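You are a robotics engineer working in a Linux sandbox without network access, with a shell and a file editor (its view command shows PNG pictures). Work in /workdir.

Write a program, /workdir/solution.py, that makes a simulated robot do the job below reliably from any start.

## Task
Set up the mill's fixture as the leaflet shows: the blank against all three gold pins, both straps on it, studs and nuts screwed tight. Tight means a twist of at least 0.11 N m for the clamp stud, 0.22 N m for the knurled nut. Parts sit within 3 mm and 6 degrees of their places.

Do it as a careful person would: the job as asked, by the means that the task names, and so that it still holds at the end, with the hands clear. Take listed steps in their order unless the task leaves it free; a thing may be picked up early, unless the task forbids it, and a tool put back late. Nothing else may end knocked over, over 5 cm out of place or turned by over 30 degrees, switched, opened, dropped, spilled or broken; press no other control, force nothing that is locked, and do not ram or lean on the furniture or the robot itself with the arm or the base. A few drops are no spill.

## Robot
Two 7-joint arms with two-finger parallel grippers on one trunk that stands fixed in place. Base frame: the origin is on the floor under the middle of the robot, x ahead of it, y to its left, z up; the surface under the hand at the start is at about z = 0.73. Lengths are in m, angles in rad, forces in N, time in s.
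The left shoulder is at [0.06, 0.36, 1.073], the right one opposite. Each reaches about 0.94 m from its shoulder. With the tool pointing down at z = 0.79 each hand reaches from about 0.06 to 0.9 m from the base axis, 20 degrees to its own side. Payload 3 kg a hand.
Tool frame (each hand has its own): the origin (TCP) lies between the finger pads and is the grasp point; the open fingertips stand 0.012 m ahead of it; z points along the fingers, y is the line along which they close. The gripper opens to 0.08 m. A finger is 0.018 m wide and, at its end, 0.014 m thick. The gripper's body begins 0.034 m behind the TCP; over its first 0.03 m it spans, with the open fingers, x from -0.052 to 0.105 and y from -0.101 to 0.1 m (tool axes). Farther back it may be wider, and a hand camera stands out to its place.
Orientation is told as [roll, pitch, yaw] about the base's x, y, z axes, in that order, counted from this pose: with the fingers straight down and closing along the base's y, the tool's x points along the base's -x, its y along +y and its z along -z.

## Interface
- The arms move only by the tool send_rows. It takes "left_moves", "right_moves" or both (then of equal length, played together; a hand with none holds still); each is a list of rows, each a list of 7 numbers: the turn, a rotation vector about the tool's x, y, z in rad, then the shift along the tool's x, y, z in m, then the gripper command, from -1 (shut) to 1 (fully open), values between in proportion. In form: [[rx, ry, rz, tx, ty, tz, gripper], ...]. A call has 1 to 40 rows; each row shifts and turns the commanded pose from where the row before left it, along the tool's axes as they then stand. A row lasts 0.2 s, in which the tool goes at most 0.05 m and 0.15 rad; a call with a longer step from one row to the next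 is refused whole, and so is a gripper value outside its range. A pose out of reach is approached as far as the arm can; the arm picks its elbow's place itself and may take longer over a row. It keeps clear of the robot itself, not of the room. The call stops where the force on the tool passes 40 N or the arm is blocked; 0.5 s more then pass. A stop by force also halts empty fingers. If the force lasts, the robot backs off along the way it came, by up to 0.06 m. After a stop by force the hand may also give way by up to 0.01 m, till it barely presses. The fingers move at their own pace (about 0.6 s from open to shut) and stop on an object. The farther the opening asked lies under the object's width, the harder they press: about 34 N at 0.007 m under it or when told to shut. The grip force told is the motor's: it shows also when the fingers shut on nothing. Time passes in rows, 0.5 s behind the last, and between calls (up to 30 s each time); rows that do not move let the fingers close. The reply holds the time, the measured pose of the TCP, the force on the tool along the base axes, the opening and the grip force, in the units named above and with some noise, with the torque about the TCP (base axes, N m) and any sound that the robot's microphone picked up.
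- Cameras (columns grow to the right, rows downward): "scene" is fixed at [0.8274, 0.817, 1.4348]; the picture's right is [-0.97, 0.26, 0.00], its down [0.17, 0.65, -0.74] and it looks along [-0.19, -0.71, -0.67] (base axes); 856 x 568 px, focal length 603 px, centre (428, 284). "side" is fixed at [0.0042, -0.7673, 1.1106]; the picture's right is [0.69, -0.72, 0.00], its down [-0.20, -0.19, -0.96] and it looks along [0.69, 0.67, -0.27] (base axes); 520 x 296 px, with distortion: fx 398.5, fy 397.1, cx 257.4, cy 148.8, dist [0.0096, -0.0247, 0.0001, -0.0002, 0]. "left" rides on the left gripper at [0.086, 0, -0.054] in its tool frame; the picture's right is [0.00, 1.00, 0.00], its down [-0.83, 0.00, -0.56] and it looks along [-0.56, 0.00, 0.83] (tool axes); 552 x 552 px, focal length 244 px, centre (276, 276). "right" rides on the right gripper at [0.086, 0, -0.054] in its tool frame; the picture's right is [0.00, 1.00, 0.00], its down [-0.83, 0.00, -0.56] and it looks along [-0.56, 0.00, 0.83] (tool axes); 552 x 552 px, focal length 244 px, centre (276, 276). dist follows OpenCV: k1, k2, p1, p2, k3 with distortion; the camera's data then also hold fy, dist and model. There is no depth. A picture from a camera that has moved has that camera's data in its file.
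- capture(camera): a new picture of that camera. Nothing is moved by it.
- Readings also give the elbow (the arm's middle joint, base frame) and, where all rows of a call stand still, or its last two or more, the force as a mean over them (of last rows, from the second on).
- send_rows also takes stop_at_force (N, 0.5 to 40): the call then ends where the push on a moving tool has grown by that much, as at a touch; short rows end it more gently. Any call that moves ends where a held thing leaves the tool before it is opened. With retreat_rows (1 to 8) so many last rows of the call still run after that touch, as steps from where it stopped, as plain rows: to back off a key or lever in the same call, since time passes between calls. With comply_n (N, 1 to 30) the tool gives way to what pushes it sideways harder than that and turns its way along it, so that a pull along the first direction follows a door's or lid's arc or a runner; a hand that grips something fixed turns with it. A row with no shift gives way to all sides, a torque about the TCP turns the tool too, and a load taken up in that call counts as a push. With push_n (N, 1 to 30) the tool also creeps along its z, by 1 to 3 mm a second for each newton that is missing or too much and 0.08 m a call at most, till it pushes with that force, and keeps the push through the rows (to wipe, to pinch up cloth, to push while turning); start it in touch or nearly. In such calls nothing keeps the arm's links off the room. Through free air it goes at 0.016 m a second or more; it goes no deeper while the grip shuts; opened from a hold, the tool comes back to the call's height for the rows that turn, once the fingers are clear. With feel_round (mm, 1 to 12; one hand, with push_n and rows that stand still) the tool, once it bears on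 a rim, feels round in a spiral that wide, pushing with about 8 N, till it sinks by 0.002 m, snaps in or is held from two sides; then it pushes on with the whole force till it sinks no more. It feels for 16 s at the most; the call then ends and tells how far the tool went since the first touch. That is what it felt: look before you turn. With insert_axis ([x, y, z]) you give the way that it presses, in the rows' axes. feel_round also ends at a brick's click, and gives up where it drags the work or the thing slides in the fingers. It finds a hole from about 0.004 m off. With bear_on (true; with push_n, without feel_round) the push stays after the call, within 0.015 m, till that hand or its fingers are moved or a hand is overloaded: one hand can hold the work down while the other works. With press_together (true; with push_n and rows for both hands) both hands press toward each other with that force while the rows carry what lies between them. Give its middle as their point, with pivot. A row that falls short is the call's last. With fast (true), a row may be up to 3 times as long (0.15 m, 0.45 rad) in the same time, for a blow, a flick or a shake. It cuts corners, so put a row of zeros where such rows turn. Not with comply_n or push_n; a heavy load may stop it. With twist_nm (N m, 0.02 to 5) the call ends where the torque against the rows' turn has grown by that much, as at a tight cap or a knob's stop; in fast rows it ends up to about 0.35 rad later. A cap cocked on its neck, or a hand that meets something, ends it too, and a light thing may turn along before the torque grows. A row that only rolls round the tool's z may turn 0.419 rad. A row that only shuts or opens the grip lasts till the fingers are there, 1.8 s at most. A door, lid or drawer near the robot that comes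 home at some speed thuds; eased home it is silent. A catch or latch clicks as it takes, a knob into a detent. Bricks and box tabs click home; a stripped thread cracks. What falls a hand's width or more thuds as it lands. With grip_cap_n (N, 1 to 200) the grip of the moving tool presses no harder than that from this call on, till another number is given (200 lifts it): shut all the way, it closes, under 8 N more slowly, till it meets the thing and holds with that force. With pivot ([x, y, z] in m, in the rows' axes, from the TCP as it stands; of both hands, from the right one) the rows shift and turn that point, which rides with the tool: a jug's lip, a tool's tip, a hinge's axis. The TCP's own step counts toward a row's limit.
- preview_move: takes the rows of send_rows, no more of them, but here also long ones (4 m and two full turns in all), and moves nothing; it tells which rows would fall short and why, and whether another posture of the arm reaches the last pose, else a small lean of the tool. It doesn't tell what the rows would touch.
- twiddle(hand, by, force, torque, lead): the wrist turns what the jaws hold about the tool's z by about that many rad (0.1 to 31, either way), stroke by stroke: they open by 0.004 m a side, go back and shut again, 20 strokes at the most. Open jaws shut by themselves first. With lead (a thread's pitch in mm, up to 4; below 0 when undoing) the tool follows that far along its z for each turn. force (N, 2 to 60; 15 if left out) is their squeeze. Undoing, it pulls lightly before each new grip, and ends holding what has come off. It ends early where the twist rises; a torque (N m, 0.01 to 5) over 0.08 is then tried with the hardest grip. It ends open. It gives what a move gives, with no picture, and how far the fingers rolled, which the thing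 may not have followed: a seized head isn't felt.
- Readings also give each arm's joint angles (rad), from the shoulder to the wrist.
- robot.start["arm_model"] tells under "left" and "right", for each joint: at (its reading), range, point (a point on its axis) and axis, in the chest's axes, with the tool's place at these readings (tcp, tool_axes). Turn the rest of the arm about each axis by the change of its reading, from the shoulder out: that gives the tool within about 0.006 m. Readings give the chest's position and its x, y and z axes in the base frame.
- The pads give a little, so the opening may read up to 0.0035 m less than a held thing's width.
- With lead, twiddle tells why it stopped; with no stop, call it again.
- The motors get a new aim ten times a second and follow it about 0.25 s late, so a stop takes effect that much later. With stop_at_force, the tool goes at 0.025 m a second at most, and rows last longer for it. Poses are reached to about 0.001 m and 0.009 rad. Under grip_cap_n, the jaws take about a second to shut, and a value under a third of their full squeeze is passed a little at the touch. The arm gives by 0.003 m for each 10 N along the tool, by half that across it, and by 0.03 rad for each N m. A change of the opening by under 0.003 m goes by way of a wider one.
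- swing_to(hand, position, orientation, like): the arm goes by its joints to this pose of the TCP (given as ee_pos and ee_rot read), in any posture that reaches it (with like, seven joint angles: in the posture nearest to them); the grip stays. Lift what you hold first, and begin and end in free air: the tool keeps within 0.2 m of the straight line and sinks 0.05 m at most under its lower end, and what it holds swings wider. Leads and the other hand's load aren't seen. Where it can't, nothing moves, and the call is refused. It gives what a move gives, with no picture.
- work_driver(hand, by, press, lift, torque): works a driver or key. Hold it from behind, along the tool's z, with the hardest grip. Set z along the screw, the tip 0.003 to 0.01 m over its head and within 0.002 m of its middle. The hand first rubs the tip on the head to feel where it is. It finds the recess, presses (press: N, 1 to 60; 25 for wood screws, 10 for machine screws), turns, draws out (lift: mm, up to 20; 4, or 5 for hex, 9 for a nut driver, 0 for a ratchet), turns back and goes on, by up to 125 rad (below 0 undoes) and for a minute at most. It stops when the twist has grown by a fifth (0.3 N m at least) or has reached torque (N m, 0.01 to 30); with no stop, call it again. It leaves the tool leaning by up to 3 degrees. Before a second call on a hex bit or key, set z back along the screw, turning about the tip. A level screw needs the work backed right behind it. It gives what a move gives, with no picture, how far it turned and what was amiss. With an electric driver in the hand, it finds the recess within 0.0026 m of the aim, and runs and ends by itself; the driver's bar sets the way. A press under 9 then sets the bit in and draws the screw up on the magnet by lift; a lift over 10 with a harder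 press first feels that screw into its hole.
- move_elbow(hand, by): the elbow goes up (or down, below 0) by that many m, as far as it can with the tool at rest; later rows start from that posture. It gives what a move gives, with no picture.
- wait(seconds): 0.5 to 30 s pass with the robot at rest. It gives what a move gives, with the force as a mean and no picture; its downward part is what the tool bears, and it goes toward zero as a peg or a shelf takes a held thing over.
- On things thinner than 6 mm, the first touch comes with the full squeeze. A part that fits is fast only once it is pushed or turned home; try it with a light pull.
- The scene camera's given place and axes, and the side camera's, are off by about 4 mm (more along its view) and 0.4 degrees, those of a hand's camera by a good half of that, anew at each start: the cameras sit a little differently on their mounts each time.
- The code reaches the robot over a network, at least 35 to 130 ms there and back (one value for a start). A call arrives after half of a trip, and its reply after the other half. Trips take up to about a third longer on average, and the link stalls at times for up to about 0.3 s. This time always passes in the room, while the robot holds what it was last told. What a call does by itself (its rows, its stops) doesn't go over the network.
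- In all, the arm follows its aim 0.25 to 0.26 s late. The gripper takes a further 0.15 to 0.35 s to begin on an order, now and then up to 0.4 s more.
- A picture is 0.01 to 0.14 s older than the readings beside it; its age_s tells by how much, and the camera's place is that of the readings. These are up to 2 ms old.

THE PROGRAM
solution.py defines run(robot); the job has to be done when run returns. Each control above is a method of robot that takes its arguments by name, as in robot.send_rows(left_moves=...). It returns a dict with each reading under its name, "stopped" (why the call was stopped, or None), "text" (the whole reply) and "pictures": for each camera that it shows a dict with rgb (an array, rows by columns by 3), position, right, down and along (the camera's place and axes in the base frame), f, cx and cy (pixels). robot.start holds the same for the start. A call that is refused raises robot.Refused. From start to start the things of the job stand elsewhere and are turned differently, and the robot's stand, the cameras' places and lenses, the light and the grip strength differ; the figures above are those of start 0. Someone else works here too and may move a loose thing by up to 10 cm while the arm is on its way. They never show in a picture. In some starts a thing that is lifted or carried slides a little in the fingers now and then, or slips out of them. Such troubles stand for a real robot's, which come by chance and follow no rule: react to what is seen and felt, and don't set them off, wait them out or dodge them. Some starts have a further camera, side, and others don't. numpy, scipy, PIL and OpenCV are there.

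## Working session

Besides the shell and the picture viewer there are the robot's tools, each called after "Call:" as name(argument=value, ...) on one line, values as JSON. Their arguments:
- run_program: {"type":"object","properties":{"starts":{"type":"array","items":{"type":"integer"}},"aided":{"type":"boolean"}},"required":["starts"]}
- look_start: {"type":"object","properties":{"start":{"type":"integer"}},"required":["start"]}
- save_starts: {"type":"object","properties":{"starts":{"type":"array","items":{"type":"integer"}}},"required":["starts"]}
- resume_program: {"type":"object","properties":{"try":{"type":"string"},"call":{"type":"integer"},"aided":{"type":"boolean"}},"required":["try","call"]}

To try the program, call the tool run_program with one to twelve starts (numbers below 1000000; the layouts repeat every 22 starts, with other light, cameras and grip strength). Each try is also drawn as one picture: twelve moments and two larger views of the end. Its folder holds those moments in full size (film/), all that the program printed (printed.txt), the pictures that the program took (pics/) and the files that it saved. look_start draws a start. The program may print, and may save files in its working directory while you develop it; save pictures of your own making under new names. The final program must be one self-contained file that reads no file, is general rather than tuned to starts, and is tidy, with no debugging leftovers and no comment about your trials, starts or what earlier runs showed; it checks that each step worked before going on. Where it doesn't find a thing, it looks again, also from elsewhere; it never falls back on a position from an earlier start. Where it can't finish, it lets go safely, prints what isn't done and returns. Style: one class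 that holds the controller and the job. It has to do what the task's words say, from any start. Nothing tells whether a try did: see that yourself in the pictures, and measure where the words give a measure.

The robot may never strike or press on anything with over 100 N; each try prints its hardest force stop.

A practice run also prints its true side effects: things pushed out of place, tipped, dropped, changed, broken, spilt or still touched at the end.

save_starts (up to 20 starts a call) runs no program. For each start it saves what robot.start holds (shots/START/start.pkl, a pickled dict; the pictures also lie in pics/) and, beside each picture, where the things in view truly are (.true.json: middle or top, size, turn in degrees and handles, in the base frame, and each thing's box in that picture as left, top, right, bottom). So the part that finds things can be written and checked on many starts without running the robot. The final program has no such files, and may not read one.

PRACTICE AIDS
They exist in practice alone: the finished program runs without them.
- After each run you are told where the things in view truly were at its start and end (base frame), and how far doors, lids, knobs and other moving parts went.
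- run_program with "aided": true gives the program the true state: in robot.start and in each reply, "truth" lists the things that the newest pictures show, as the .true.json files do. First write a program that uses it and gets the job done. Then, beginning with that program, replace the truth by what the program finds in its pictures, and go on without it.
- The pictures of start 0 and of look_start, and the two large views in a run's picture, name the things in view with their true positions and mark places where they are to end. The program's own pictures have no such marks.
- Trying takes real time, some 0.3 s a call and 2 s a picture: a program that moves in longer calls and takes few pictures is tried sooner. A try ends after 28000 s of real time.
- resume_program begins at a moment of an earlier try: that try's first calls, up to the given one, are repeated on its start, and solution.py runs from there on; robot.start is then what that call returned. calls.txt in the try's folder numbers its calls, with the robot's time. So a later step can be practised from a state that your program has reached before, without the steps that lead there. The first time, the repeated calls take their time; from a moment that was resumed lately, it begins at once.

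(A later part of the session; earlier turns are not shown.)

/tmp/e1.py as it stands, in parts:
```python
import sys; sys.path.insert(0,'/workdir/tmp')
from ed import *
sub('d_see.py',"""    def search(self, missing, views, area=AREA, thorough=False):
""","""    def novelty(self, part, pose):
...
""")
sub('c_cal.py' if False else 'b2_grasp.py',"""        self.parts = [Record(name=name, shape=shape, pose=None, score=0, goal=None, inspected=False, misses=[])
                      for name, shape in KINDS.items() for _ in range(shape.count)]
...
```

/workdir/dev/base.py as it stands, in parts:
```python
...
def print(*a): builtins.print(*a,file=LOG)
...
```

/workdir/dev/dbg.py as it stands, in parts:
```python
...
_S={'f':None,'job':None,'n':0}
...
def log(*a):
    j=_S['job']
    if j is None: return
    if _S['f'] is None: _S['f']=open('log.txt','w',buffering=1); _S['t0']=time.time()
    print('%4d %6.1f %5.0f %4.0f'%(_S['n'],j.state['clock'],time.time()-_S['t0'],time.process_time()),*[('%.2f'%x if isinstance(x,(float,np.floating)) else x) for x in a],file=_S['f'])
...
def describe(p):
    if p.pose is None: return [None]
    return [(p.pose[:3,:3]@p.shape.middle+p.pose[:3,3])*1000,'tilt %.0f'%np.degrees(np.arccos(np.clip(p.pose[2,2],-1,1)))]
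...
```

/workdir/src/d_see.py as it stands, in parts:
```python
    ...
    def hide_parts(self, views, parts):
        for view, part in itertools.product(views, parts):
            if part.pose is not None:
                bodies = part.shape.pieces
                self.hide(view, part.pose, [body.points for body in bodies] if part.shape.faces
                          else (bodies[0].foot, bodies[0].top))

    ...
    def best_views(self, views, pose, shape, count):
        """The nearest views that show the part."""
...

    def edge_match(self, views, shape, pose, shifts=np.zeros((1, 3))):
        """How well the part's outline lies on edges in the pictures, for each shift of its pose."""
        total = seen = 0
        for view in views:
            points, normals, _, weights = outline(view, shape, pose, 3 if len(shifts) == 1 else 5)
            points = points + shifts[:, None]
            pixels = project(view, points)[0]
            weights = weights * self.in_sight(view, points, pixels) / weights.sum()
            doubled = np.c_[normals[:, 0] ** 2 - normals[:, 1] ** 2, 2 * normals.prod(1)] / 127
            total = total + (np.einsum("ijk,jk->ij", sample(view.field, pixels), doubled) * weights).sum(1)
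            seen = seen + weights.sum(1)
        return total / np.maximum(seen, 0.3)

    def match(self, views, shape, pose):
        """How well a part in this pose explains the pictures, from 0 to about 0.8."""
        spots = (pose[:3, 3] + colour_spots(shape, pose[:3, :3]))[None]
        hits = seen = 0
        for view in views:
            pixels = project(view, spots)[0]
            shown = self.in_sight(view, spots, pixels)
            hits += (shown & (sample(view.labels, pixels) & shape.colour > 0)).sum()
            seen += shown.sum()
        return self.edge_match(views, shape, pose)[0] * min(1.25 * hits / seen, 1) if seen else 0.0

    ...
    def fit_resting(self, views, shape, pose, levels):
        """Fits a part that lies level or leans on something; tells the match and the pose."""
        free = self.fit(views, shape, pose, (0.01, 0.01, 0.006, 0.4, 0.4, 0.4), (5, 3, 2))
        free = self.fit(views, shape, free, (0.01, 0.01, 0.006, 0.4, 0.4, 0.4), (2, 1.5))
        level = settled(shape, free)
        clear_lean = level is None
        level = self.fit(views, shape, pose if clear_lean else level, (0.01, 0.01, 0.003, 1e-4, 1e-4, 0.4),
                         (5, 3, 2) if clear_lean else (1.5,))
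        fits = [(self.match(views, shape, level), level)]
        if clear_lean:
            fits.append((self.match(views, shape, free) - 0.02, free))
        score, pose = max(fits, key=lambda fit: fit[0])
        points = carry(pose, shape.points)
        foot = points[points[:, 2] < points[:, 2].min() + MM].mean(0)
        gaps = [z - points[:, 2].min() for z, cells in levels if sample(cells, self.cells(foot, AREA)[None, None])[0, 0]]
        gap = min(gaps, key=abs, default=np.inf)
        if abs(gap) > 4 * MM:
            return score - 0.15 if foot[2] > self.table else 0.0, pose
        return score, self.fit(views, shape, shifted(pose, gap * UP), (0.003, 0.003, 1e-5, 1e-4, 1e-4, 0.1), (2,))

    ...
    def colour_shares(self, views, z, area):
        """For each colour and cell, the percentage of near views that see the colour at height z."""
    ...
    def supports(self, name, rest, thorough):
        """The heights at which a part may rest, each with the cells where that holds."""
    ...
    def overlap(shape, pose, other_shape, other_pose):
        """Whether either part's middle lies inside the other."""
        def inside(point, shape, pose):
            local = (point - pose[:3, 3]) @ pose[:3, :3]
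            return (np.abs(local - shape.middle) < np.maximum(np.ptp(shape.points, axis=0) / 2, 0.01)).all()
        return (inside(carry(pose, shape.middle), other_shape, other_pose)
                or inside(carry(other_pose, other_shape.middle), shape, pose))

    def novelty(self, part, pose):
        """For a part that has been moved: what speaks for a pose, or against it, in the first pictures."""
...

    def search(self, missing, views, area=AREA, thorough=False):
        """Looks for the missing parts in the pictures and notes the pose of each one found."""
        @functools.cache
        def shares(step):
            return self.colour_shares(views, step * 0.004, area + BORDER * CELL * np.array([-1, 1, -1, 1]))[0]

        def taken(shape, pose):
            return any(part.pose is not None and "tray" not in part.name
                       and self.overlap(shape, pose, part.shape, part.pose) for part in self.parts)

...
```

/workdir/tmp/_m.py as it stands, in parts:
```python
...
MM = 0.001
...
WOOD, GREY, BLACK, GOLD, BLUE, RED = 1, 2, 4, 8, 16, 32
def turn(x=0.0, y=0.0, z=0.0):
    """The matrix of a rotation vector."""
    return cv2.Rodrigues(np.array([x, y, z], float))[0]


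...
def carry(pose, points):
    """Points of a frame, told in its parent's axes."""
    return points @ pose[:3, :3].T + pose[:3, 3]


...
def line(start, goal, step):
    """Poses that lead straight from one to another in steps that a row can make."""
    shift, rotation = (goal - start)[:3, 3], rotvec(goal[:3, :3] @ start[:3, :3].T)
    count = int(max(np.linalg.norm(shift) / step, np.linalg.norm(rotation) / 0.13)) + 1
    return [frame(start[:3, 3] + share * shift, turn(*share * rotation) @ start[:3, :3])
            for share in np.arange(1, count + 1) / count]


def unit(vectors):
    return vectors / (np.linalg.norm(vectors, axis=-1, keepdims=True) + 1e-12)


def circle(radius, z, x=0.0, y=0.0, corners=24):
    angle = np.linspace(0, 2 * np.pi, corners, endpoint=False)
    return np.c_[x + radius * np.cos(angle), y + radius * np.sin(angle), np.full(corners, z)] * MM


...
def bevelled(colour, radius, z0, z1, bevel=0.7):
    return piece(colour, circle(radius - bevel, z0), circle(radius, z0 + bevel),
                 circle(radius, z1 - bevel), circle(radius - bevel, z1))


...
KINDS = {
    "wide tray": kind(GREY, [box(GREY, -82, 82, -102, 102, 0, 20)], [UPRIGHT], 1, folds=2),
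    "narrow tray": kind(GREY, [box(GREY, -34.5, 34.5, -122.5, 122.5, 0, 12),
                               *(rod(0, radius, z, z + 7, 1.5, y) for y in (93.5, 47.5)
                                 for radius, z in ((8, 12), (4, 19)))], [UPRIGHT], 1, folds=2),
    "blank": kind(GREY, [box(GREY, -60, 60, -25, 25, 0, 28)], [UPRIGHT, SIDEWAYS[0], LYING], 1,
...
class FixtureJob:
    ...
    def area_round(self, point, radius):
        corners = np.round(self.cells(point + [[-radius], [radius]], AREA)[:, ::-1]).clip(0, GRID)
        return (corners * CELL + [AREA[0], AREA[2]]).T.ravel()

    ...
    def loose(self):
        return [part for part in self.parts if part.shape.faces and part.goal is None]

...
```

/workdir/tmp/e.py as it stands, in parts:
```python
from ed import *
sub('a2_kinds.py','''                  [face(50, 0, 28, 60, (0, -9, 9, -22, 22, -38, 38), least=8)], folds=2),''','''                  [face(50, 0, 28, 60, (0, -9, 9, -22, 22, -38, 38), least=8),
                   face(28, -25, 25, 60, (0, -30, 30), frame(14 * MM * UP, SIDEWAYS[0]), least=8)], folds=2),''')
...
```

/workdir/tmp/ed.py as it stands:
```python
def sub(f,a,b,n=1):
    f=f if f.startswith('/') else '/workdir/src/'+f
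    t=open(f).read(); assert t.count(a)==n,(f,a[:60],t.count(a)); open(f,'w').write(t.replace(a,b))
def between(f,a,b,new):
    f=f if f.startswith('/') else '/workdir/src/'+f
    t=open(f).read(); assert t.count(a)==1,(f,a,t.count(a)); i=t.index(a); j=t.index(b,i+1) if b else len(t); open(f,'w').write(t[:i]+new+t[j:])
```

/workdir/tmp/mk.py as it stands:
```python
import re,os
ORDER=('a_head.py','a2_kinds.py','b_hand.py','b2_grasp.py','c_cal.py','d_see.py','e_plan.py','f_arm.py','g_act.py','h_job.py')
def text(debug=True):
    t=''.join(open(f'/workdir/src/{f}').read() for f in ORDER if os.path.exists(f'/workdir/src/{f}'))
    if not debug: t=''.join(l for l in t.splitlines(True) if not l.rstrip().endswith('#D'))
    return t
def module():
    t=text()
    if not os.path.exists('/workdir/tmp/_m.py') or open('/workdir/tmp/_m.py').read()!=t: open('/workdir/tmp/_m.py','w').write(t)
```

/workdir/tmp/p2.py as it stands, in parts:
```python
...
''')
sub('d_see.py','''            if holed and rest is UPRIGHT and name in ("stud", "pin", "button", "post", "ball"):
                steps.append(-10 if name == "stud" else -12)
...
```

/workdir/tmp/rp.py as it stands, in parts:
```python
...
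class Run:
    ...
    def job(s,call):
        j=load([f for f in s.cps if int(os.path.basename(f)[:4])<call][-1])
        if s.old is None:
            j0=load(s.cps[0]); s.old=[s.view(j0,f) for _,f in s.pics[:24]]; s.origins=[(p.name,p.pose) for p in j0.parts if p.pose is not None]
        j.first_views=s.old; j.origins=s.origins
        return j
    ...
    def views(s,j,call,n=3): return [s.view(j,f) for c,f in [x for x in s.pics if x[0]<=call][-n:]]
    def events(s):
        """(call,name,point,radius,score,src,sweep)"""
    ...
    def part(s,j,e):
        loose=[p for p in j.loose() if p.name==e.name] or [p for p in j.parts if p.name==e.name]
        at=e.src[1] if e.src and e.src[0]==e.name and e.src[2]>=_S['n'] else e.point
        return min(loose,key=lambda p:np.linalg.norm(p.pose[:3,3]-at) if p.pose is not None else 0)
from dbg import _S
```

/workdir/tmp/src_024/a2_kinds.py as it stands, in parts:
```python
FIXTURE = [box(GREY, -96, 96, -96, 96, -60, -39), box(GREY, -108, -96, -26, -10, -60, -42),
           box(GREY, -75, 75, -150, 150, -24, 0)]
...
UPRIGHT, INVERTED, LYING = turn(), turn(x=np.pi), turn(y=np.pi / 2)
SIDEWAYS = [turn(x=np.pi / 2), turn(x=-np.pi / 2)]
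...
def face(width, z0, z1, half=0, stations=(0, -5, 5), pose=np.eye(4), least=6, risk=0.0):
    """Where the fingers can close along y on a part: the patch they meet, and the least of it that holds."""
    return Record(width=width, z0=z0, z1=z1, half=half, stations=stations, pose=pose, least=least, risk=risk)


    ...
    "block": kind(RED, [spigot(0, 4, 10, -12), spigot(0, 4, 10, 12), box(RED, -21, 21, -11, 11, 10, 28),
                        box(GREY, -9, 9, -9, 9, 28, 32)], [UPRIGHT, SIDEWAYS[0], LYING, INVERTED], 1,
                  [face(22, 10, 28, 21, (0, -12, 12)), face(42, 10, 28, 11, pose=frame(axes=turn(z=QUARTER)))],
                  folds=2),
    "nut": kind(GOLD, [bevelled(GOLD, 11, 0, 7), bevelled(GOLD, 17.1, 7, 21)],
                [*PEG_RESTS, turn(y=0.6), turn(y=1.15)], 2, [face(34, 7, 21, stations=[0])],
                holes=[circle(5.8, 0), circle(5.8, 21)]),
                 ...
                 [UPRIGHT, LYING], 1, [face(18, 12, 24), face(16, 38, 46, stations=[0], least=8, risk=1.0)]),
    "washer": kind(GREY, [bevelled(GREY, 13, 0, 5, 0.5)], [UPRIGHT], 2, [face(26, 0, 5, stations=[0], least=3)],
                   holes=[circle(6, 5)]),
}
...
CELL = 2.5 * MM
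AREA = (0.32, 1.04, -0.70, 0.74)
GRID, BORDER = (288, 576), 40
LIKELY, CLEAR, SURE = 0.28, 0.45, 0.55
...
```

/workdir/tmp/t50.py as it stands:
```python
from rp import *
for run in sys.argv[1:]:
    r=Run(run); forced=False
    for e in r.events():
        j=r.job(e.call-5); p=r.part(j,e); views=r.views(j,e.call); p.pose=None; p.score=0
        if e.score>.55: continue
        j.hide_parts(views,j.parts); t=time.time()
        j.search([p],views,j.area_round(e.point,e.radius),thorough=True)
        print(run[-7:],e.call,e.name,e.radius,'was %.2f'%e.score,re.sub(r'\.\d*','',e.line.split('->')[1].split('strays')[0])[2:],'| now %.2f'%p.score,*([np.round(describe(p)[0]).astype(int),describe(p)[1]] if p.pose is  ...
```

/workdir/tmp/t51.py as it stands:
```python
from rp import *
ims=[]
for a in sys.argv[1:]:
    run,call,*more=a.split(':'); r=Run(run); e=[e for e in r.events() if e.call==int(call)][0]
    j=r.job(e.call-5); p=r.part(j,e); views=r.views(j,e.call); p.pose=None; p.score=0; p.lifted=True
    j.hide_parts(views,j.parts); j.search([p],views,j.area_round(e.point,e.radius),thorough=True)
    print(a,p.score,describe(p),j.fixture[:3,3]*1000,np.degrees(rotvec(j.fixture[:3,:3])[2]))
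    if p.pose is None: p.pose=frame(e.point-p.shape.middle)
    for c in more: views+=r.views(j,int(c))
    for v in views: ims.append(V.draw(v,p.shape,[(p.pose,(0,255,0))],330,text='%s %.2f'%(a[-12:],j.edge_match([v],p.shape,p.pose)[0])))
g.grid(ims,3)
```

```bash
cd /workdir; python - <<'EOF'
t=open('/tmp/e1.py').read()
i=t.index("sub('c_cal.py' if False"); 
t="import sys; sys.path.insert(0,'/workdir/tmp')\nfrom ed import *\n"+t[i:].replace("'c_cal.py' if False else 'b2_grasp.py'","'c_cal.py'")
exec(t)
EOF
cd tmp; export OMP_NUM_THREADS=1 OPENBLAS_NUM_THREADS=1; time python t50.py 024_start{44,45,46,47,48,49,50,51,52,54,55,97} | sed -E 's/  +/ /g' | grep -v "was 0.00 None | now 0.00"
```

```text
start44 69 stud 0.035 was 0.33 [697 376 760] tilt 90 | now 0.47 [694 376 760] tilt 90 1s
start44 75 stud 0.16 was 0.43 [695 384 760] tilt 90 | now 0.52 [696 384 760] tilt 90 3s
start44 81 stud 0.035 was 0.37 [695 384 760 ] tilt 90 | now 0.45 [696 385 760] tilt 90 1s
start44 114 stud 0.035 was 0.36 [ 971 -137 740] tilt 90 | now 0.36 [1011 -168 740] tilt 90 1s
start44 145 stud 0.035 was 0.33 [628 54 761] tilt 90 | now 0.00 1s
start45 232 button 0.16 was 0.54 [697 -22 765] tilt 169 | now 0.64 [698 -23 766] tilt 169 0s
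start45 304 button 0.035 was 0.48 [ 542 -227 743] tilt 0 | now 0.28 [ 544 -219 739] tilt 90 0s
start46 121 stud 0.035 was 0.00 None | now 0.32 [662 156 832] tilt 0 1s
start46 133 stud 0.035 was 0.52 [673 193 832] tilt 0 | now 0.66 [673 194 832] tilt 0 1s
start46 261 button 0.035 was 0.31 [710 228 739] tilt 90 | now 0.43 [711 229 739] tilt 90 0s
start46 267 button 0.16 was 0.49 [716 238 739] tilt 90 | now 0.73 [716 239 739] tilt 90 1s
start46 273 button 0.035 was 0.36 [716 237 739] tilt 90 | now 0.74 [717 238 739] tilt 90 0s
start46 305 button 0.035 was 0.37 [716 237 739] tilt 90 | now 0.76 [717 238 739] tilt 90 0s
start48 72 stud 0.035 was 0.29 [677 90 800] tilt 90 | now 0.37 [677 90 800] tilt 90 1s
start48 78 stud 0.16 was 0.52 [683 62 800] tilt 90 | now 0.62 [684 62 800] tilt 90 5s
start48 84 stud 0.035 was 0.47 [684 62 800] tilt 90 | now 0.57 [684 62 800] tilt 90 1s
start48 127 stud 0.16 was 0.54 [667 144 772] tilt 0 | now 0.66 [667 145 772] tilt 0 4s
start48 537 block 0.035 was 0.00 None | now 0.39 [ 665 -368 751] tilt 90 0s
start48 570 block 0.035 was 0.00 None | now 0.39 [ 661 -361 753] tilt 96 0s
start49 155 stud 0.16 was 0.48 [669 208 740 ] tilt 90 | now 0.60 [669 209 741] tilt 90 5s
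start49 161 stud 0.035 was 0.53 [669 208 740] tilt 90 | now 0.65 [669 208 741] tilt 90 1s
start49 183 stud 0.16 was 0.42 [698 93 761 ] tilt 90 | now 0.43 [652 187 741] tilt 90 5s
start49 189 stud 0.035 was 0.34 [696 83 761 ] tilt 90 | now 0.36 [698 84 762] tilt 90 0s
start49 222 stud 0.035 was 0.34 [529 30 761 ] tilt 90 | now 0.29 [547 45 762] tilt 90 1s
start49 253 stud 0.035 was 0.32 [528 67 761 ] tilt 90 | now 0.00 1s
start50 109 stud 0.035 was 0.54 [690 97 800] tilt 90 | now 0.66 [691 97 800] tilt 90 1s
start50 400 pin 0.035 was 0.50 [719 102 798] tilt 90 | now 0.73 [720 103 798] tilt 90 0s
start50 414 pin 0.035 was 0.47 [706 98 798] tilt 90 | now 0.71 [707 98 798] tilt 90 0s
start50 428 pin 0.035 was 0.46 [717 102 798] tilt 90 | now 0.75 [718 103 798] tilt 90 0s
start50 442 pin 0.035 was 0.51 [704 105 798] tilt 90 | now 0.73 [705 105 798] tilt 90 0s
start50 695 blank 0.035 was 0.38 [634 26 776] tilt 90 | now 0.30 [648 0 815] tilt 90 2s
start50 763 strap 0.035 was 0.00 None | now 0.38 [ 692 -229 737] tilt 0 0s
start50 776 strap 0.035 was 0.44 [ 711 -250 741] tilt 171 | now 0.58 [ 711 -250 744] tilt 7 1s
start50 893 washer 0.16 was 0.29 [796 -54 752] tilt 27 | now 0.28 [684 -45 793] tilt 0 0s
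start50 899 washer 0.035 was 0.39 [798 -52 757] tilt 15 | now 0.00 0s
start50 964 washer 0.035 was 0.28 [629 113 753] tilt 0 | now 0.00 0s
start51 231 button 0.035 was 0.28 [588 26 743] tilt 0 | now 0.33 [589 26 743] tilt 0 0s
start54 158 stud 0.035 was 0.41 [677 352 761] tilt 90 | now 0.53 [677 353 761] tilt 90 1s
start54 164 stud 0.16 was 0.46 [677 352 761] tilt 90 | now 0.58 [677 353 761] tilt 90 5s
start54 170 stud 0.035 was 0.40 [677 352 760] tilt 90 | now 0.52 [678 353 761] tilt 90 1s
start54 202 stud 0.035 was 0.28 [748 118 762] tilt 90 | now 0.32 [751 128 762] tilt 90 0s
start54 234 stud 0.035 was 0.32 [750 183 762] tilt 90 | now 0.00 0s
start55 68 stud 0.035 was 0.38 [594 190 760] tilt 90 | now 0.50 [594 191 761] tilt 90 1s
start55 74 stud 0.16 was 0.43 [530 43 761] tilt 90 | now 0.51 [596 193 761] tilt 90 4s
start55 80 stud 0.035 was 0.31 [527 18 761] tilt 90 | now 0.00 1s
start55 142 stud 0.035 was 0.33 [527 -35 761] tilt 90 | now 0.31 [541 -36 801] tilt 90 1s
start97 395 block 0.035 was 0.55 [ 915 -246 741 ] tilt 90 | now 0.67 [ 916 -246 741] tilt 90 1s
start97 501 blank 0.035 was 0.32 [ 589 -101 776 ] tilt 90 | now 0.00 2s
start97 649 washer 0.16 was 0.52 [618 11 838] tilt 16 | now 0.58 [619 11 838] tilt 14 0s
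real	1m25.933s
user	1m25.154s
sys	0m0.441s
```

```bash
cd /workdir/tmp; export OMP_NUM_THREADS=1 OPENBLAS_NUM_THREADS=1; sed -i 's/g.grid(ims,3)/g.grid(ims,6 if len(ims)>9 else 3)/; s/,330,text/,270,text/' t51.py; python t51.py 024_start44:81 024_start48:537 024_start49:183 024_start50:695 024_start97:501 024_start50:776; W=150 ./L 024_start50 | grep -E "FORCED|inspect|MOVE" | grep -B1 -A5 "FORCED DROP blank" | cut -c1-150
```

```text
024_start44:81 0.45318342988217314 [array([695.55, 384.52, 760.32]), 'tilt 90'] [714.18  30.37 790.4 ] -0.08745703214628936
024_start48:537 0.3927659655397668 [array([ 664.74, -368.08,  751.37]), 'tilt 90'] [664.51 -19.87 790.37] 0.060236593382511826
024_start49:183 0.4341849845042935 [array([652.38, 187.43, 740.6 ]), 'tilt 90'] [615.39  29.97 790.6 ] 0.016818425502049563
024_start50:695 0.30465083755546807 [array([648.22,  -0.16, 815.49]), 'tilt 90'] [714.67  30.75 790.49] -0.07103236085697669
024_start97:501 0 [None] [614.85 -19.72 790.5 ] 0.011363108800200453
024_start50:776 0.5777316392866059 [array([ 710.88, -250.16,  743.59]), 'tilt 7'] [714.67  30.75 790.49] -0.07103236085697669
679 1491.9 MOVE blank left final risk 0.14 grasp 0.04 50 [ 0. 0. 18.33] tilts [0. 0.] from [547.5 -75. 730.49] to [715.88 31.84 804.49] shift [0. 0. 0
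686 1507.1 FORCED DROP blank row 7 of 18 [668.2 -1. 903.2]
695 1526.1 inspect blank [668.12 -0.75 760.49] 0.04 -> 0.38 [634.28 26.9 776.49] tilt 90 strays []
701 1542.5 inspect blank [668.12 -0.75 760.49] 0.16 -> 0.79 [536.54 -87.28 744.49] tilt 0 strays []
707 1566.4 inspect blank [536.54 -87.28 744.49] 0.04 -> 0.76 [537.11 -87.62 744.49] tilt 0 strays []
713 1581.2 MOVE blank left final risk 0.15 grasp 0.04 50 [ 0. 0. 18.33] tilts [0. 0.] from [537.11 -87.62 730.49] to [715.88 31.84 804.49] shift [0. 0
746 1635.2 MOVE strap right final risk 0.55 grasp 0.38 30 [ 0. 0. 17.] tilts [0. 0.] from [ 715.33 -455.55 730.49] to [714.56 -62.25 832.49] shift [0.
```

View /workdir/tmp/a.png

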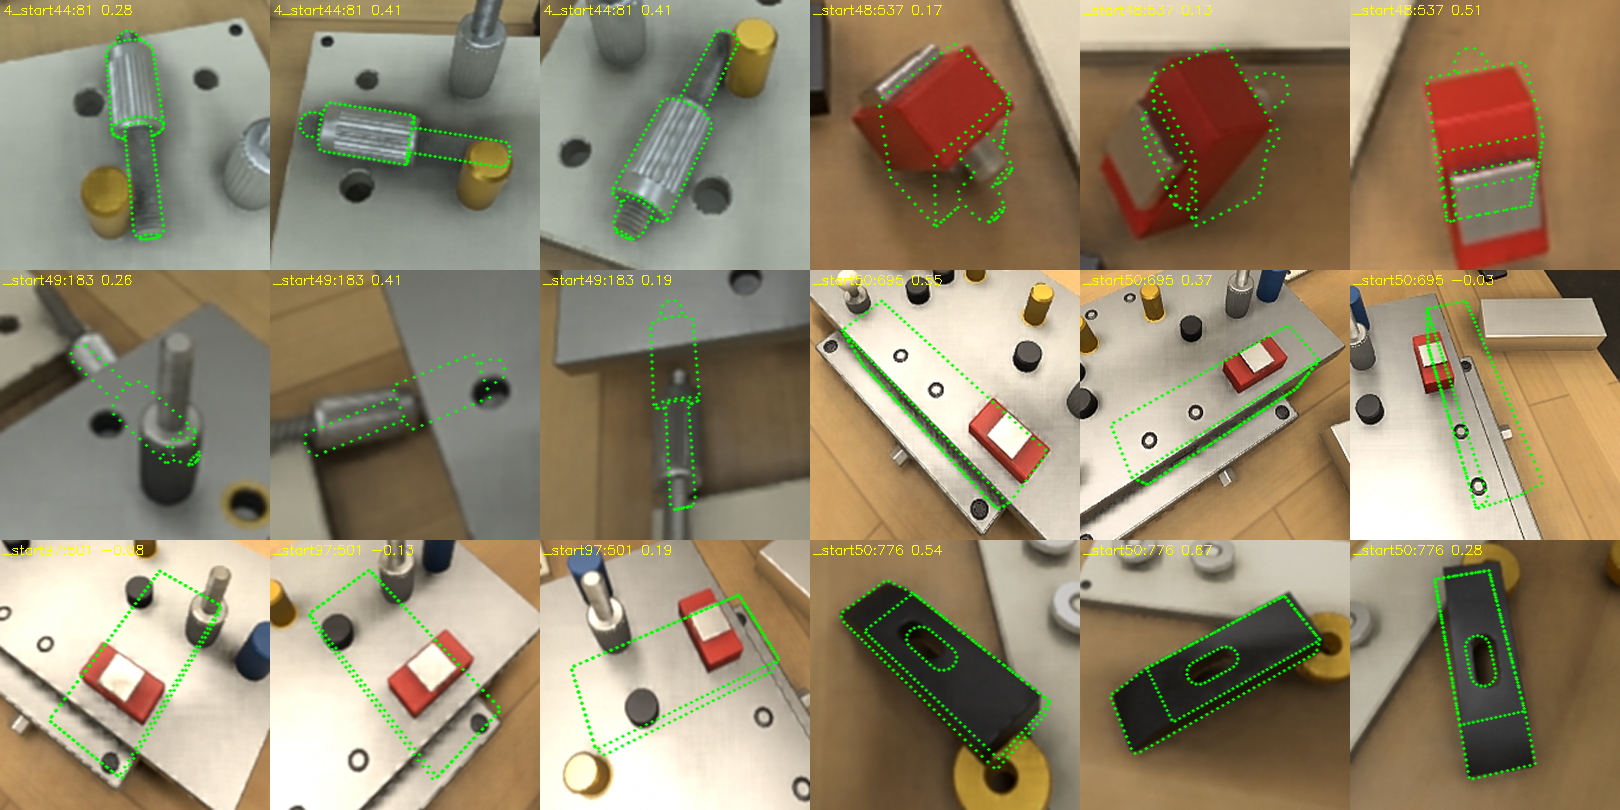

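```bash
cd /workdir/tmp; export OMP_NUM_THREADS=1 OPENBLAS_NUM_THREADS=1; W=170 ./L 024_start50 | sed -n '/FORCED DROP strap/,/MOVE washer/p' | grep -E "MOVE|inspect|placed|hover|held" | cut -c1-200; cat > t52.py <<'EOF'
from off import *
from scipy.spatial import ConvexHull, Delaunay
rng=np.random.default_rng(0)
for name,sh in KINDS.items():
    if not sh.faces: continue
    lo,hi=sh.points.min(0),sh.points.max(0); P=rng.uniform(lo,hi,(60000,3)); ins=np.zeros(len(P),bool)
    for b in sh.pieces: ins|=Delaunay(b.points).find_simplex(P)>=0
    com=P[ins].mean(0); H=ConvexHull(sh.points)
    # quasi-static rolling from random directions
    D=unit(rng.normal(size=(1500,3))); V=sh.points[H.vertices]-com
    for it in range(1500):
        i=(D@V.T).argmax(1); gdir=V[i]-D*(V[i]*D).sum(1,keepdims=True); D=unit(D-unit(gdir)*max(.03*(1-it/1300),.002))
    out={}
    for d in D:
        k=(round(np.degrees(np.arccos(-d[2]))/4)*4,(round(np.degrees(np.arctan2(abs(d[1]),d[0] if sh.folds==1 else abs(d[0])))/15)*15) if sh.folds and abs(d[2])<.99 else 0)
        out[k]=out.get(k,0)+1
    print(name,np.round(com*1000,1),{k:round(v/15) for k,v in sorted(out.items()) if v>7})
EOF
python t52.py
```

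```text
763 1676.1 inspect strap [ 713.81 -192.89 760.49] 0.04 -> 0 None strays []
769 1690.2 inspect strap [ 713.81 -192.89 760.49] 0.16 -> 0.72 [ 707.13 -250.58 750.94] tilt 16 strays []
776 1706.8 inspect strap [ 707.13 -250.58 750.94] 0.04 -> 0.44 [ 711.01 -250.21 741.87] tilt 171 strays []
776 1706.8 MOVE strap right relay risk 10.29 grasp 1.81 30 [-16. 0. -2.] tilts [9.06 0. ] from [ 710.32 -249.35 748.79] to [552.5 165. 744.49] shift [0. 0. 0.]
778 1718.4 hover strap score 0.30 moved [-1.02 -2.98 -0. ] 5.19
785 1732.6 held strap edges 0.01 0.57 shift [-1.69 0.03 -8. ] turn 4.91 w 30.10 SLID
797 1757.8 inspect strap [552.5 165. 737.49] 0.04 -> 0.80 [554.49 165.95 737.49] tilt 0 strays []
797 1757.8 MOVE strap left final risk 0.56 grasp 0.38 30 [ 0. 0. 17.5] tilts [0. 0.] from [554.49 165.95 730.49] to [714.56 -62.25 832.49] shift [0. 0. 0.]
799 1763.0 hover strap score 0.75 moved [ 0.41 -0.28 -0. ] 0.50
806 1775.3 held strap edges 0.30 0.53 shift [0.34 0.04 0.9 ] turn 0.98 w 29.50
812 1784.1 placed strap 1 edges [0.79] off [ 0.73 -0.18 -0. ] -0.15
812 1784.1 MOVE strap left final risk 0.91 grasp 0.56 30 [ 1.22 0. 16.89] tilts [10. 10.] from [ 552.39 -199.01 730.49] to [714.79 123.75 832.49] shift [0. 0. 0.]
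815 1789.3 hover strap score 0.41 moved [-2.42 1.54 -0. ] 3.43
821 1802.3 held strap edges 0.17 0.24 shift [-0.93 -0.01 0.29] turn 0.83 w 29.60
828 1826.1 held strap edges 0.23 0.23 shift [-0.49 -0.02 0.01] turn 0.32 w 29.60
835 1850.0 held strap edges 0.26 0.26 shift [ 0.3 -0.02 0.24] turn 0.08 w 29.60
842 1878.8 held strap edges 0.20 0.26 shift [0.82 0.02 0.68] turn 0.85 w 29.60
854 1904.3 inspect strap [ 555. -162.5 737.49] 0.04 -> 0.79 [ 555.71 -187.71 737.49] tilt 0 strays []
854 1904.3 MOVE strap left final risk 0.83 grasp 0.56 30 [ 1.22 0. 16.89] tilts [10. 10.] from [ 555.71 -187.71 730.49] to [714.79 123.75 832.49] shift [0. 0. 0.]
858 1916.5 hover strap score 0.81 moved [ 1.26 -0.7 -0. ] 1.63
864 1929.6 held strap edges 0.57 0.72 shift [-0.52 -0.07 0.97] turn 0.15 w 30.20
870 1938.2 placed strap 1 edges [0.72] off [ 0.88 0.5 -0. ] 0.26
870 1938.2 MOVE washer right final risk 0.27 grasp 0.07 26 [0. 0. 9.5] tilts [0. 0.] from [ 779.35 -192.37 750.49] to [714.56 -62.25 846.49] shift [0. 0. 0.]
blank [ 0.2 -0.1 14. ] {(0, 0): 32, (88, 0): 3, (88, 90): 14, (92, 0): 3, (92, 90): 16, (180, 0): 33}
strap [2.8 0.  6.7] {(0, 0): 35, (88, 0): 1, (88, 90): 13, (92, 0): 1, (92, 90): 13, (180, 0): 37}
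block [ 0.1  0.  19.1] {(0, 0): 2, (48, 90): 1, (56, 0): 5, (88, 0): 6, (88, 90): 29, (92, 0): 6, (92, 90): 30, (180, 0): 20}
nut [-0.  -0.1 12.3] {(0, 0): 12, (48, 0): 23, (88, 0): 18, (92, 0): 16, (180, 0): 31}
post [-0.   0.  30.8] {(88, 0): 48, (92, 0): 48, (180, 0): 3}
pin [ 0.   0.  24.9] {(0, 0): 1, (88, 0): 47, (92, 0): 48, (180, 0): 4}
button [ 0. -0. 16.] {(0, 0): 1, (88, 0): 44, (92, 0): 44, (180, 0): 10}
stud [ 0.   0.  34.2] {(88, 0): 50, (92, 0): 50}
ball [ 0.  -0.  24.3] {(92, 0): 100}
washer [-0.  -0.1  2.5] {(0, 0): 42, (88, 0): 7, (92, 0): 8, (180, 0): 42}
```

```bash
cd /workdir; cat > /tmp/e1.py <<'EOF'
import sys; sys.path.insert(0,'/workdir/tmp')
from ed import *
between('d_see.py',"    def search(self, missing, views, area=AREA, thorough=False):",None,'''    def taken(self, shape, pose):
        return any(part.pose is not None and part.shape.faces and self.overlap(shape, pose, part.shape, part.pose)
                   for part in self.parts)

    def refine(self, part, views, candidates, levels, count):
        """Fits the best of the rough poses; gives (score, pose) for each."""
        shape, tried, hits = part.shape, [], []
        for rough, pose in candidates:
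            again = [other for other in tried if self.overlap(shape, pose, shape, other)]
            if len(again) >= 3 or self.taken(shape, pose) or rough + 2 * self.novelty(part, pose) < 0.15:
                continue
            tried.append(pose)
            near = self.best_views(views, pose, shape, 4)
            if near:
                score, pose = self.fit_resting(near, shape, pose, levels)
                hits.append((score + self.novelty(part, pose) - 0.02 * (pose[2, 2] < 0.999), pose))
            if len(tried) >= count:
                break
        return hits

    def search(self, missing, views, area=AREA, thorough=False):
        """Looks for the parts in the pictures and notes the pose of each one found."""
        @functools.cache
        def shares(step):
            return self.colour_shares(views, step * 0.004, area + BORDER * CELL * np.array([-1, 1, -1, 1]))[0]

        for name, shape in KINDS.items():
            wanted, hits = [part for part in missing if part.name == name], []
            if not wanted:
                continue
            hints = [(1, part.pose) for part in wanted if part.pose is not None]
            for part in wanted:
                part.pose, part.score = None, 0
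            leaning = [turn(y=angle) @ rest for rest in shape.rests[:2] for angle in (0.4, -0.4)] if thorough else []
            for index, rest in enumerate(shape.rests + leaning):
                levels = self.supports(name, rest, thorough)
                candidates = hints * (index == 0) + self.candidates(name, views, area, rest, shares, levels)
                hits += self.refine(wanted[0], views, candidates, levels, 3 * len(wanted) + 3 + 3 * thorough)
                chosen = []
                for score, pose in sorted(hits, key=lambda hit: -hit[0]):
                    if score > LIKELY and not self.taken(shape, pose) and not any(
                            self.overlap(shape, pose, shape, other) for _, other in chosen):
                        chosen.append((score, pose))
                weakest = chosen[len(wanted) - 1][0] if len(chosen) >= len(wanted) else 0
                if weakest > SURE + 0.15 * thorough and (not thorough or index + 1 >= len(shape.rests)):
                    break
            log("search", name, [round(float(s), 2) for s, _ in chosen])  #D
            for part, (score, pose) in zip(wanted, chosen):
                part.pose, part.score = pose, score
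                if not shape.faces:
                    self.hide_parts(views, [part])
''')
sub('a2_kinds.py',"[UPRIGHT, SIDEWAYS[0], LYING, INVERTED], 1,\n                  [face(22","\n                  [UPRIGHT, SIDEWAYS[0], LYING, INVERTED, turn(y=1)], 1,\n                  [face(22")
sub('a2_kinds.py',"28, 32)], \n","28, 32)],\n")
sub('a2_kinds.py',"turn(y=0.6), turn(y=1.15)]","turn(y=0.55), turn(y=0.85), turn(y=1.15)]")
sub('a2_kinds.py',"""[bevelled(GREY, 13, 0, 5, 0.5)], [UPRIGHT], 2, [face(26, 0, 5, stations=[0], least=3)],
                   holes=[circle(6, 5)]),""","""[bevelled(GREY, 13, 0, 5, 0.5)], [UPRIGHT, LYING], 2,
                   [face(26, 0, 5, stations=[0], least=3)], holes=[circle(6, 0), circle(6, 5)]),""")
EOF
python /tmp/e1.py; grep -n "rests\[" src/*.py | cut -c1-150; cd tmp; cat > t50.py <<'EOF'
from rp import *
for run in sys.argv[1:]:
    r=Run(run); prev=None; T=0
    for e in r.events():
        j=r.job(e.call-5); p=r.part(j,e); views=r.views(j,e.call)
        p.pose=prev[1] if prev and prev[0]==e.name and prev[1] is not None and np.linalg.norm(carry(prev[1],p.shape.middle)-e.point)<.02 else None
        j.hide_parts(views,[q for q in j.parts if q is not p]); t=time.time()
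        j.search([p],views,j.area_round(e.point,e.radius),thorough=True); prev=(e.name,p.pose)
        m=re.search(r'-> \S+ \[([^\]]*)\] tilt (\d+)',e.line); T=max(T,time.time()-t)
        if m and p.pose is not None and np.abs(np.array(m.group(1).split(),float)-describe(p)[0]).max()<1.5 and abs(int(m.group(2))-int(describe(p)[1][5:]))<4 and (p.score>.45)==(e.score>.45): continue
        if e.score<.4 and p.score<.4: continue
        print(run[-7:],e.call,e.name,e.radius,'was %.2f'%e.score,re.sub(r'\.\d*','',e.line.split('->')[1].split('strays')[0])[2:],'| now %.2f'%p.score,*([np.round(describe(p)[0]).astype(int),describe(p)[1]] if p.pose is not None else []),'%.0fs'%(time.time()-t),flush=True)
    print('  ',run,'max %.0fs'%T)
EOF
export OMP_NUM_THREADS=1 OPENBLAS_NUM_THREADS=1; time python t50.py 024_start{44,45,46,47,48,49,50,51,52,54,55,97} 2>&1| sed -E 's/  +/ /g'
```

```text
src/d_see.py:343:            leaning = [turn(y=angle) @ rest for rest in shape.rests[:2] for angle in (0.4, -0.4)] if thorough else []
src/g_act.py:187:        for place in self.stopovers(part, [(rest, None) for rest in part.shape.rests[:2]], maps):
start44 69 stud 0.035 was 0.33 [697 376 760] tilt 90 | now 0.47 [694 376 760] tilt 90 3s
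start44 75 stud 0.16 was 0.43 [695 384 760] tilt 90 | now 0.52 [696 384 760] tilt 90 11s
start44 81 stud 0.035 was 0.37 [695 384 760 ] tilt 90 | now 0.45 [696 385 760] tilt 90 3s
 024_start44 max 11s
start45 304 button 0.035 was 0.48 [ 542 -227 743] tilt 0 | now 0.44 [ 550 -225 739] tilt 67 1s
 024_start45 max 1s
start46 273 button 0.035 was 0.36 [716 237 739] tilt 90 | now 0.74 [717 238 739] tilt 90 0s
start46 305 button 0.035 was 0.37 [716 237 739] tilt 90 | now 0.76 [717 238 739] tilt 90 0s
 024_start46 max 21s
start47 200 button 0.035 was 0.76 [ 477 -196 739] tilt 90 | now 0.00 0s
 024_start47 max 0s
start48 537 block 0.035 was 0.00 None | now 0.74 [ 662 -361 752] tilt 62 1s
start48 570 block 0.035 was 0.00 None | now 0.74 [ 662 -361 752] tilt 62 1s
 024_start48 max 21s
start49 183 stud 0.16 was 0.42 [698 93 761 ] tilt 90 | now 0.60 [651 217 752] tilt 67 21s
start49 222 stud 0.035 was 0.34 [529 30 761 ] tilt 90 | now 0.49 [551 34 773] tilt 67 5s
 024_start49 max 21s
start50 763 strap 0.035 was 0.00 None | now 0.44 [ 694 -230 746] tilt 164 1s
start50 769 strap 0.16 was 0.72 [ 707 -250 750] tilt 16 | now 0.83 [ 708 -251 747] tilt 160 2s
start50 776 strap 0.035 was 0.44 [ 711 -250 741] tilt 171 | now 0.81 [ 709 -251 747] tilt 160 1s
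start50 797 strap 0.035 was 0.80 [554 165 737] tilt 0 | now 0.33 [549 169 749] tilt 157 1s
start50 893 washer 0.16 was 0.29 [796 -54 752] tilt 27 | now 0.71 [727 -42 800] tilt 37 5s
start50 899 washer 0.035 was 0.39 [798 -52 757] tilt 15 | now 0.56 [795 -64 764] tilt 113 1s
start50 932 washer 0.035 was 0.00 None | now 0.42 [637 -24 803] tilt 67 1s
 024_start50 max 11s
 024_start51 max 1s
 024_start52 max 0s
start54 158 stud 0.035 was 0.41 [677 352 761] tilt 90 | now 0.53 [677 353 761] tilt 90 3s
start54 170 stud 0.035 was 0.40 [677 352 760] tilt 90 | now 0.52 [678 353 761] tilt 90 3s
 024_start54 max 18s
start55 68 stud 0.035 was 0.38 [594 190 760] tilt 90 | now 0.50 [594 191 761] tilt 90 2s
start55 74 stud 0.16 was 0.43 [530 43 761] tilt 90 | now 0.51 [596 193 761] tilt 90 22s
 024_start55 max 22s
start97 643 washer 0.035 was 0.00 None | now 0.69 [596 76 804] tilt 79 2s
start97 649 washer 0.16 was 0.52 [618 11 838] tilt 16 | now 0.85 [543 -73 764] tilt 90 1s
 024_start97 max 10s
real	5m56.759s
user	5m56.216s
sys	0m0.384s
```

```bash
cd /workdir/tmp; export OMP_NUM_THREADS=1 OPENBLAS_NUM_THREADS=1; sed -i 's/p.pose=None; p.score=0; p.lifted=True/p.pose=None; p.score=0/' t51.py; python t51.py 024_start50:776 024_start50:893 024_start97:643 024_start97:649 024_start49:183 024_start49:222
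```

```text
024_start50:776 0.8272646840590594 [array([ 707.46, -250.26,  750.92]), 'tilt 15'] [714.67  30.75 790.49] -0.07103236085697669
024_start50:893 0.7118239069071834 [array([726.7 , -42.24, 799.98]), 'tilt 37'] [714.67  30.75 790.49] -0.07103236085697669
024_start97:643 0.6890051472426061 [array([595.82,  75.72, 803.64]), 'tilt 79'] [614.85 -19.72 790.5 ] 0.011363108800200453
024_start97:649 0.8525736787466187 [array([543.22, -73.22, 764.5 ]), 'tilt 90'] [614.85 -19.72 790.5 ] 0.011363108800200453
024_start49:183 0.6035233966113948 [array([651.22, 217.23, 752.27]), 'tilt 67'] [615.39  29.97 790.6 ] 0.016818425502049563
024_start49:222 0.48651187321746114 [array([551.16,  33.59, 773.27]), 'tilt 67'] [615.39  29.97 790.6 ] 0.016818425502049563
```

View /workdir/tmp/a.png

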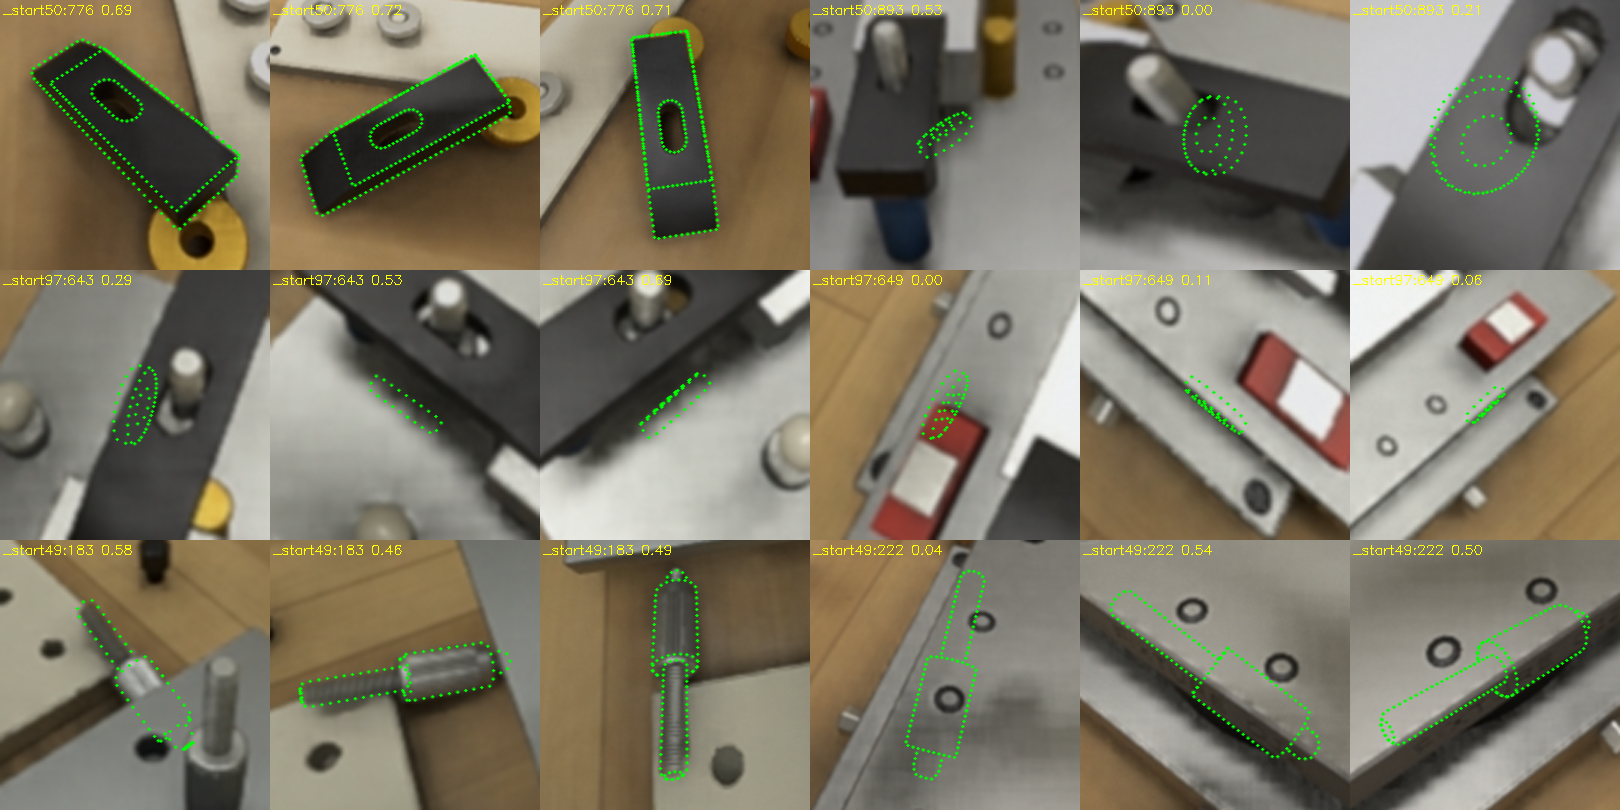

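```bash
cd /workdir; cat > /tmp/e1.py <<'EOF'
import sys; sys.path.insert(0,'/workdir/tmp')
from ed import *
sub('a2_kinds.py',"""[bevelled(GREY, 13, 0, 5, 0.5)], [UPRIGHT, LYING], 2,
                   [face(26, 0, 5, stations=[0], least=3)], holes=[circle(6, 0), circle(6, 5)]),""","""[bevelled(GREY, 13, 0, 5, 0.5)], [UPRIGHT], 2, [face(26, 0, 5, stations=[0], least=3)],
                   holes=[circle(6, 5)]),""")
between('d_see.py',"    def taken(self, shape, pose):","    def refine(",'''    def taken(self, shape, pose):
        """Whether a part in this pose would share its room with the fixture or with a known part."""
        points = carry(np.linalg.solve(self.fixture, pose), shape.points)
        points = points[points[:, 2] > min(points[:, 2].min() + 13 * MM, points[:, 2].max() - MM)]
        return (any((np.abs(points - body.points.mean(0)) < np.ptp(body.points, axis=0) / 2 - 3 * MM).all(1).any()
                    for body in FIXTURE)
                or any(part.pose is not None and part.shape.faces and self.overlap(shape, pose, part.shape, part.pose)
                       for part in self.parts))

''')
sub('d_see.py',"shifts=np.zeros((1, 3))):","shifts=np.zeros((1, 3)), least=0.3):")
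sub('d_see.py',"np.maximum(seen, 0.3)","np.maximum(seen, least)")
sub('d_see.py','''    def match(self, views, shape, pose):
        """How well a part in this pose explains the pictures, from 0 to about 0.8."""''','''    def match(self, views, shape, pose, least=0.3):
        """How well a part in this pose explains the pictures, from 0 to about 0.8, if enough of it is in sight."""''')
sub('d_see.py',"self.edge_match(views, shape, pose)[0] * min(","self.edge_match(views, shape, pose, least=least)[0] * min(")
sub('d_see.py',"[(self.match(views, shape, level), level)]","[(self.match(views, shape, level, 1.3), level)]")
sub('d_see.py',"self.match(views, shape, free) - 0.02","self.match(views, shape, free, 1.3) - 0.02")
sub('/workdir/tmp/rp.py',"""at=e.src[1] if e.src and e.src[0]==e.name and e.src[2]>=_S['n'] else e.point""","""at=e.src[1] if e.src and e.src[0]==e.name and e.src[2]>=_S['n'] else e.point
        if e.src and e.src[2]==e.call: at=e.point""")
EOF
python /tmp/e1.py; cd tmp; export OMP_NUM_THREADS=1 OPENBLAS_NUM_THREADS=1; sed -i 's/j=r.job(e.call-5); p=r.part(j,e); views=r.views(j,e.call)$/j=r.job(e.call-4); p=r.part(j,e); views=r.views(j,e.call)/' t50.py; time python t50.py 024_start{45,46,47,49,50,97} 2>&1| sed -E 's/  +/ /g'
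```

```text
start45 232 button 0.16 was 0.54 [697 -22 765] tilt 169 | now 0.35 [698 -23 766] tilt 169 1s
start45 304 button 0.035 was 0.48 [ 542 -227 743] tilt 0 | now 0.32 [ 535 -211 760] tilt 67 1s
 024_start45 max 1s
start46 273 button 0.035 was 0.36 [716 237 739] tilt 90 | now 0.58 [717 238 739] tilt 90 1s
start46 305 button 0.035 was 0.37 [716 237 739] tilt 90 | now 0.76 [716 238 739] tilt 90 0s
 024_start46 max 21s
start47 200 button 0.035 was 0.76 [ 477 -196 739] tilt 90 | now 0.00 0s
 024_start47 max 0s
start49 183 stud 0.16 was 0.42 [698 93 761 ] tilt 90 | now 0.60 [651 217 752] tilt 67 21s
 024_start49 max 21s
start50 763 strap 0.035 was 0.00 None | now 0.44 [ 694 -230 746] tilt 164 1s
start50 769 strap 0.16 was 0.72 [ 707 -250 750] tilt 16 | now 0.83 [ 708 -251 747] tilt 160 2s
start50 776 strap 0.035 was 0.44 [ 711 -250 741] tilt 171 | now 0.81 [ 709 -251 747] tilt 160 1s
start50 797 strap 0.035 was 0.80 [554 165 737] tilt 0 | now 0.33 [549 169 749] tilt 157 1s
start50 893 washer 0.16 was 0.29 [796 -54 752] tilt 27 | now 0.41 [ 711 -110 798] tilt 23 3s
 024_start50 max 11s
start97 649 washer 0.16 was 0.52 [618 11 838] tilt 16 | now 0.58 [618 12 840] tilt 23 2s
 024_start97 max 10s
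real	3m5.755s
user	3m5.271s
sys	0m0.327s
```

```bash
cd /workdir/tmp; export OMP_NUM_THREADS=1 OPENBLAS_NUM_THREADS=1; cat > t53.py <<'EOF'
from rp import *
for run,call in (('024_start47',200),('024_start50',797)):
    r=Run(run); e=[e for e in r.events() if e.call==call][0]
    j=r.job(e.call-4); p=r.part(j,e); print(e.src,_S['n'],[(describe(q),q is p) for q in j.loose() if q.name==e.name])
EOF
python t53.py
```

```text
Traceback (most recent call last):
  File "/workdir/tmp/t53.py", line 4, in <module>
    j=r.job(e.call-4); p=r.part(j,e); print(e.src,_S['n'],[(describe(q),q is p) for q in j.loose() if q.name==e.name])
                                                  ^^
NameError: name '_S' is not defined
```

```bash
cd /workdir/tmp; export OMP_NUM_THREADS=1 OPENBLAS_NUM_THREADS=1; sed -i '1a from dbg import _S' t53.py; python t53.py; W=170 ./L 024_start47 | awk '$1>=180 && $1<=200' | cut -c1-170 | head -20
```

```text
('button', array([0.73, 0.38, 0.74]), 179) 53 [([array([521.96, 145.94, 743.51]), 'tilt 0'], False), ([array([620.4 , 191.02, 743.51]), 'tilt 0'], True), ([array([ 480.  , -195.  ,  739.31]), 'tilt 90'], False)]
('strap', array([ 0.71, -0.25,  0.75]), 776) 53 [([array([552.5 , 165.  , 737.49]), 'tilt 180'], False), ([array([ 552.39, -199.01,  737.49]), 'tilt 0'], True)]
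181 418.6 hover button score 0.67 moved [-0.33 0.12 -0. ] 0.36
183 422.2 down [0.64 0.17 0.01] [0.4, -0.4, 1.1]
184 423.4 gripped 16.80 18 [0.0, -0.1, -0.1] 23.20
185 425.3 lifted 16.80 [-0.3, 1.0, -0.4]
187 434.9 elbow left [ 0.8 0.87 0.15 1.55 -0.18 0.73 -1.57]
188 434.9 held button edges 0.10 0.69 shift [1.41 0.02 1.52] turn 0.08 w 16.70
191 438.1 touch 2.26 [-0.33 0.15] [0.3, 0.1, 0.6]
200 460.6 search button [0.76]
200 460.6 inspect button [ 480. -195. 739.31] 0.04 -> 0.76 [ 477.72 -196.32 739.31] tilt 90 strays []
200 460.6 MOVE button left final risk 3.89 grasp 1.62 18 [-9.31 0. 26.02] tilts [52. 38.] from [ 488.94 -189.75 739.31] to [664.97 -17.76 778.51] shift [0. 0. 0.]
```

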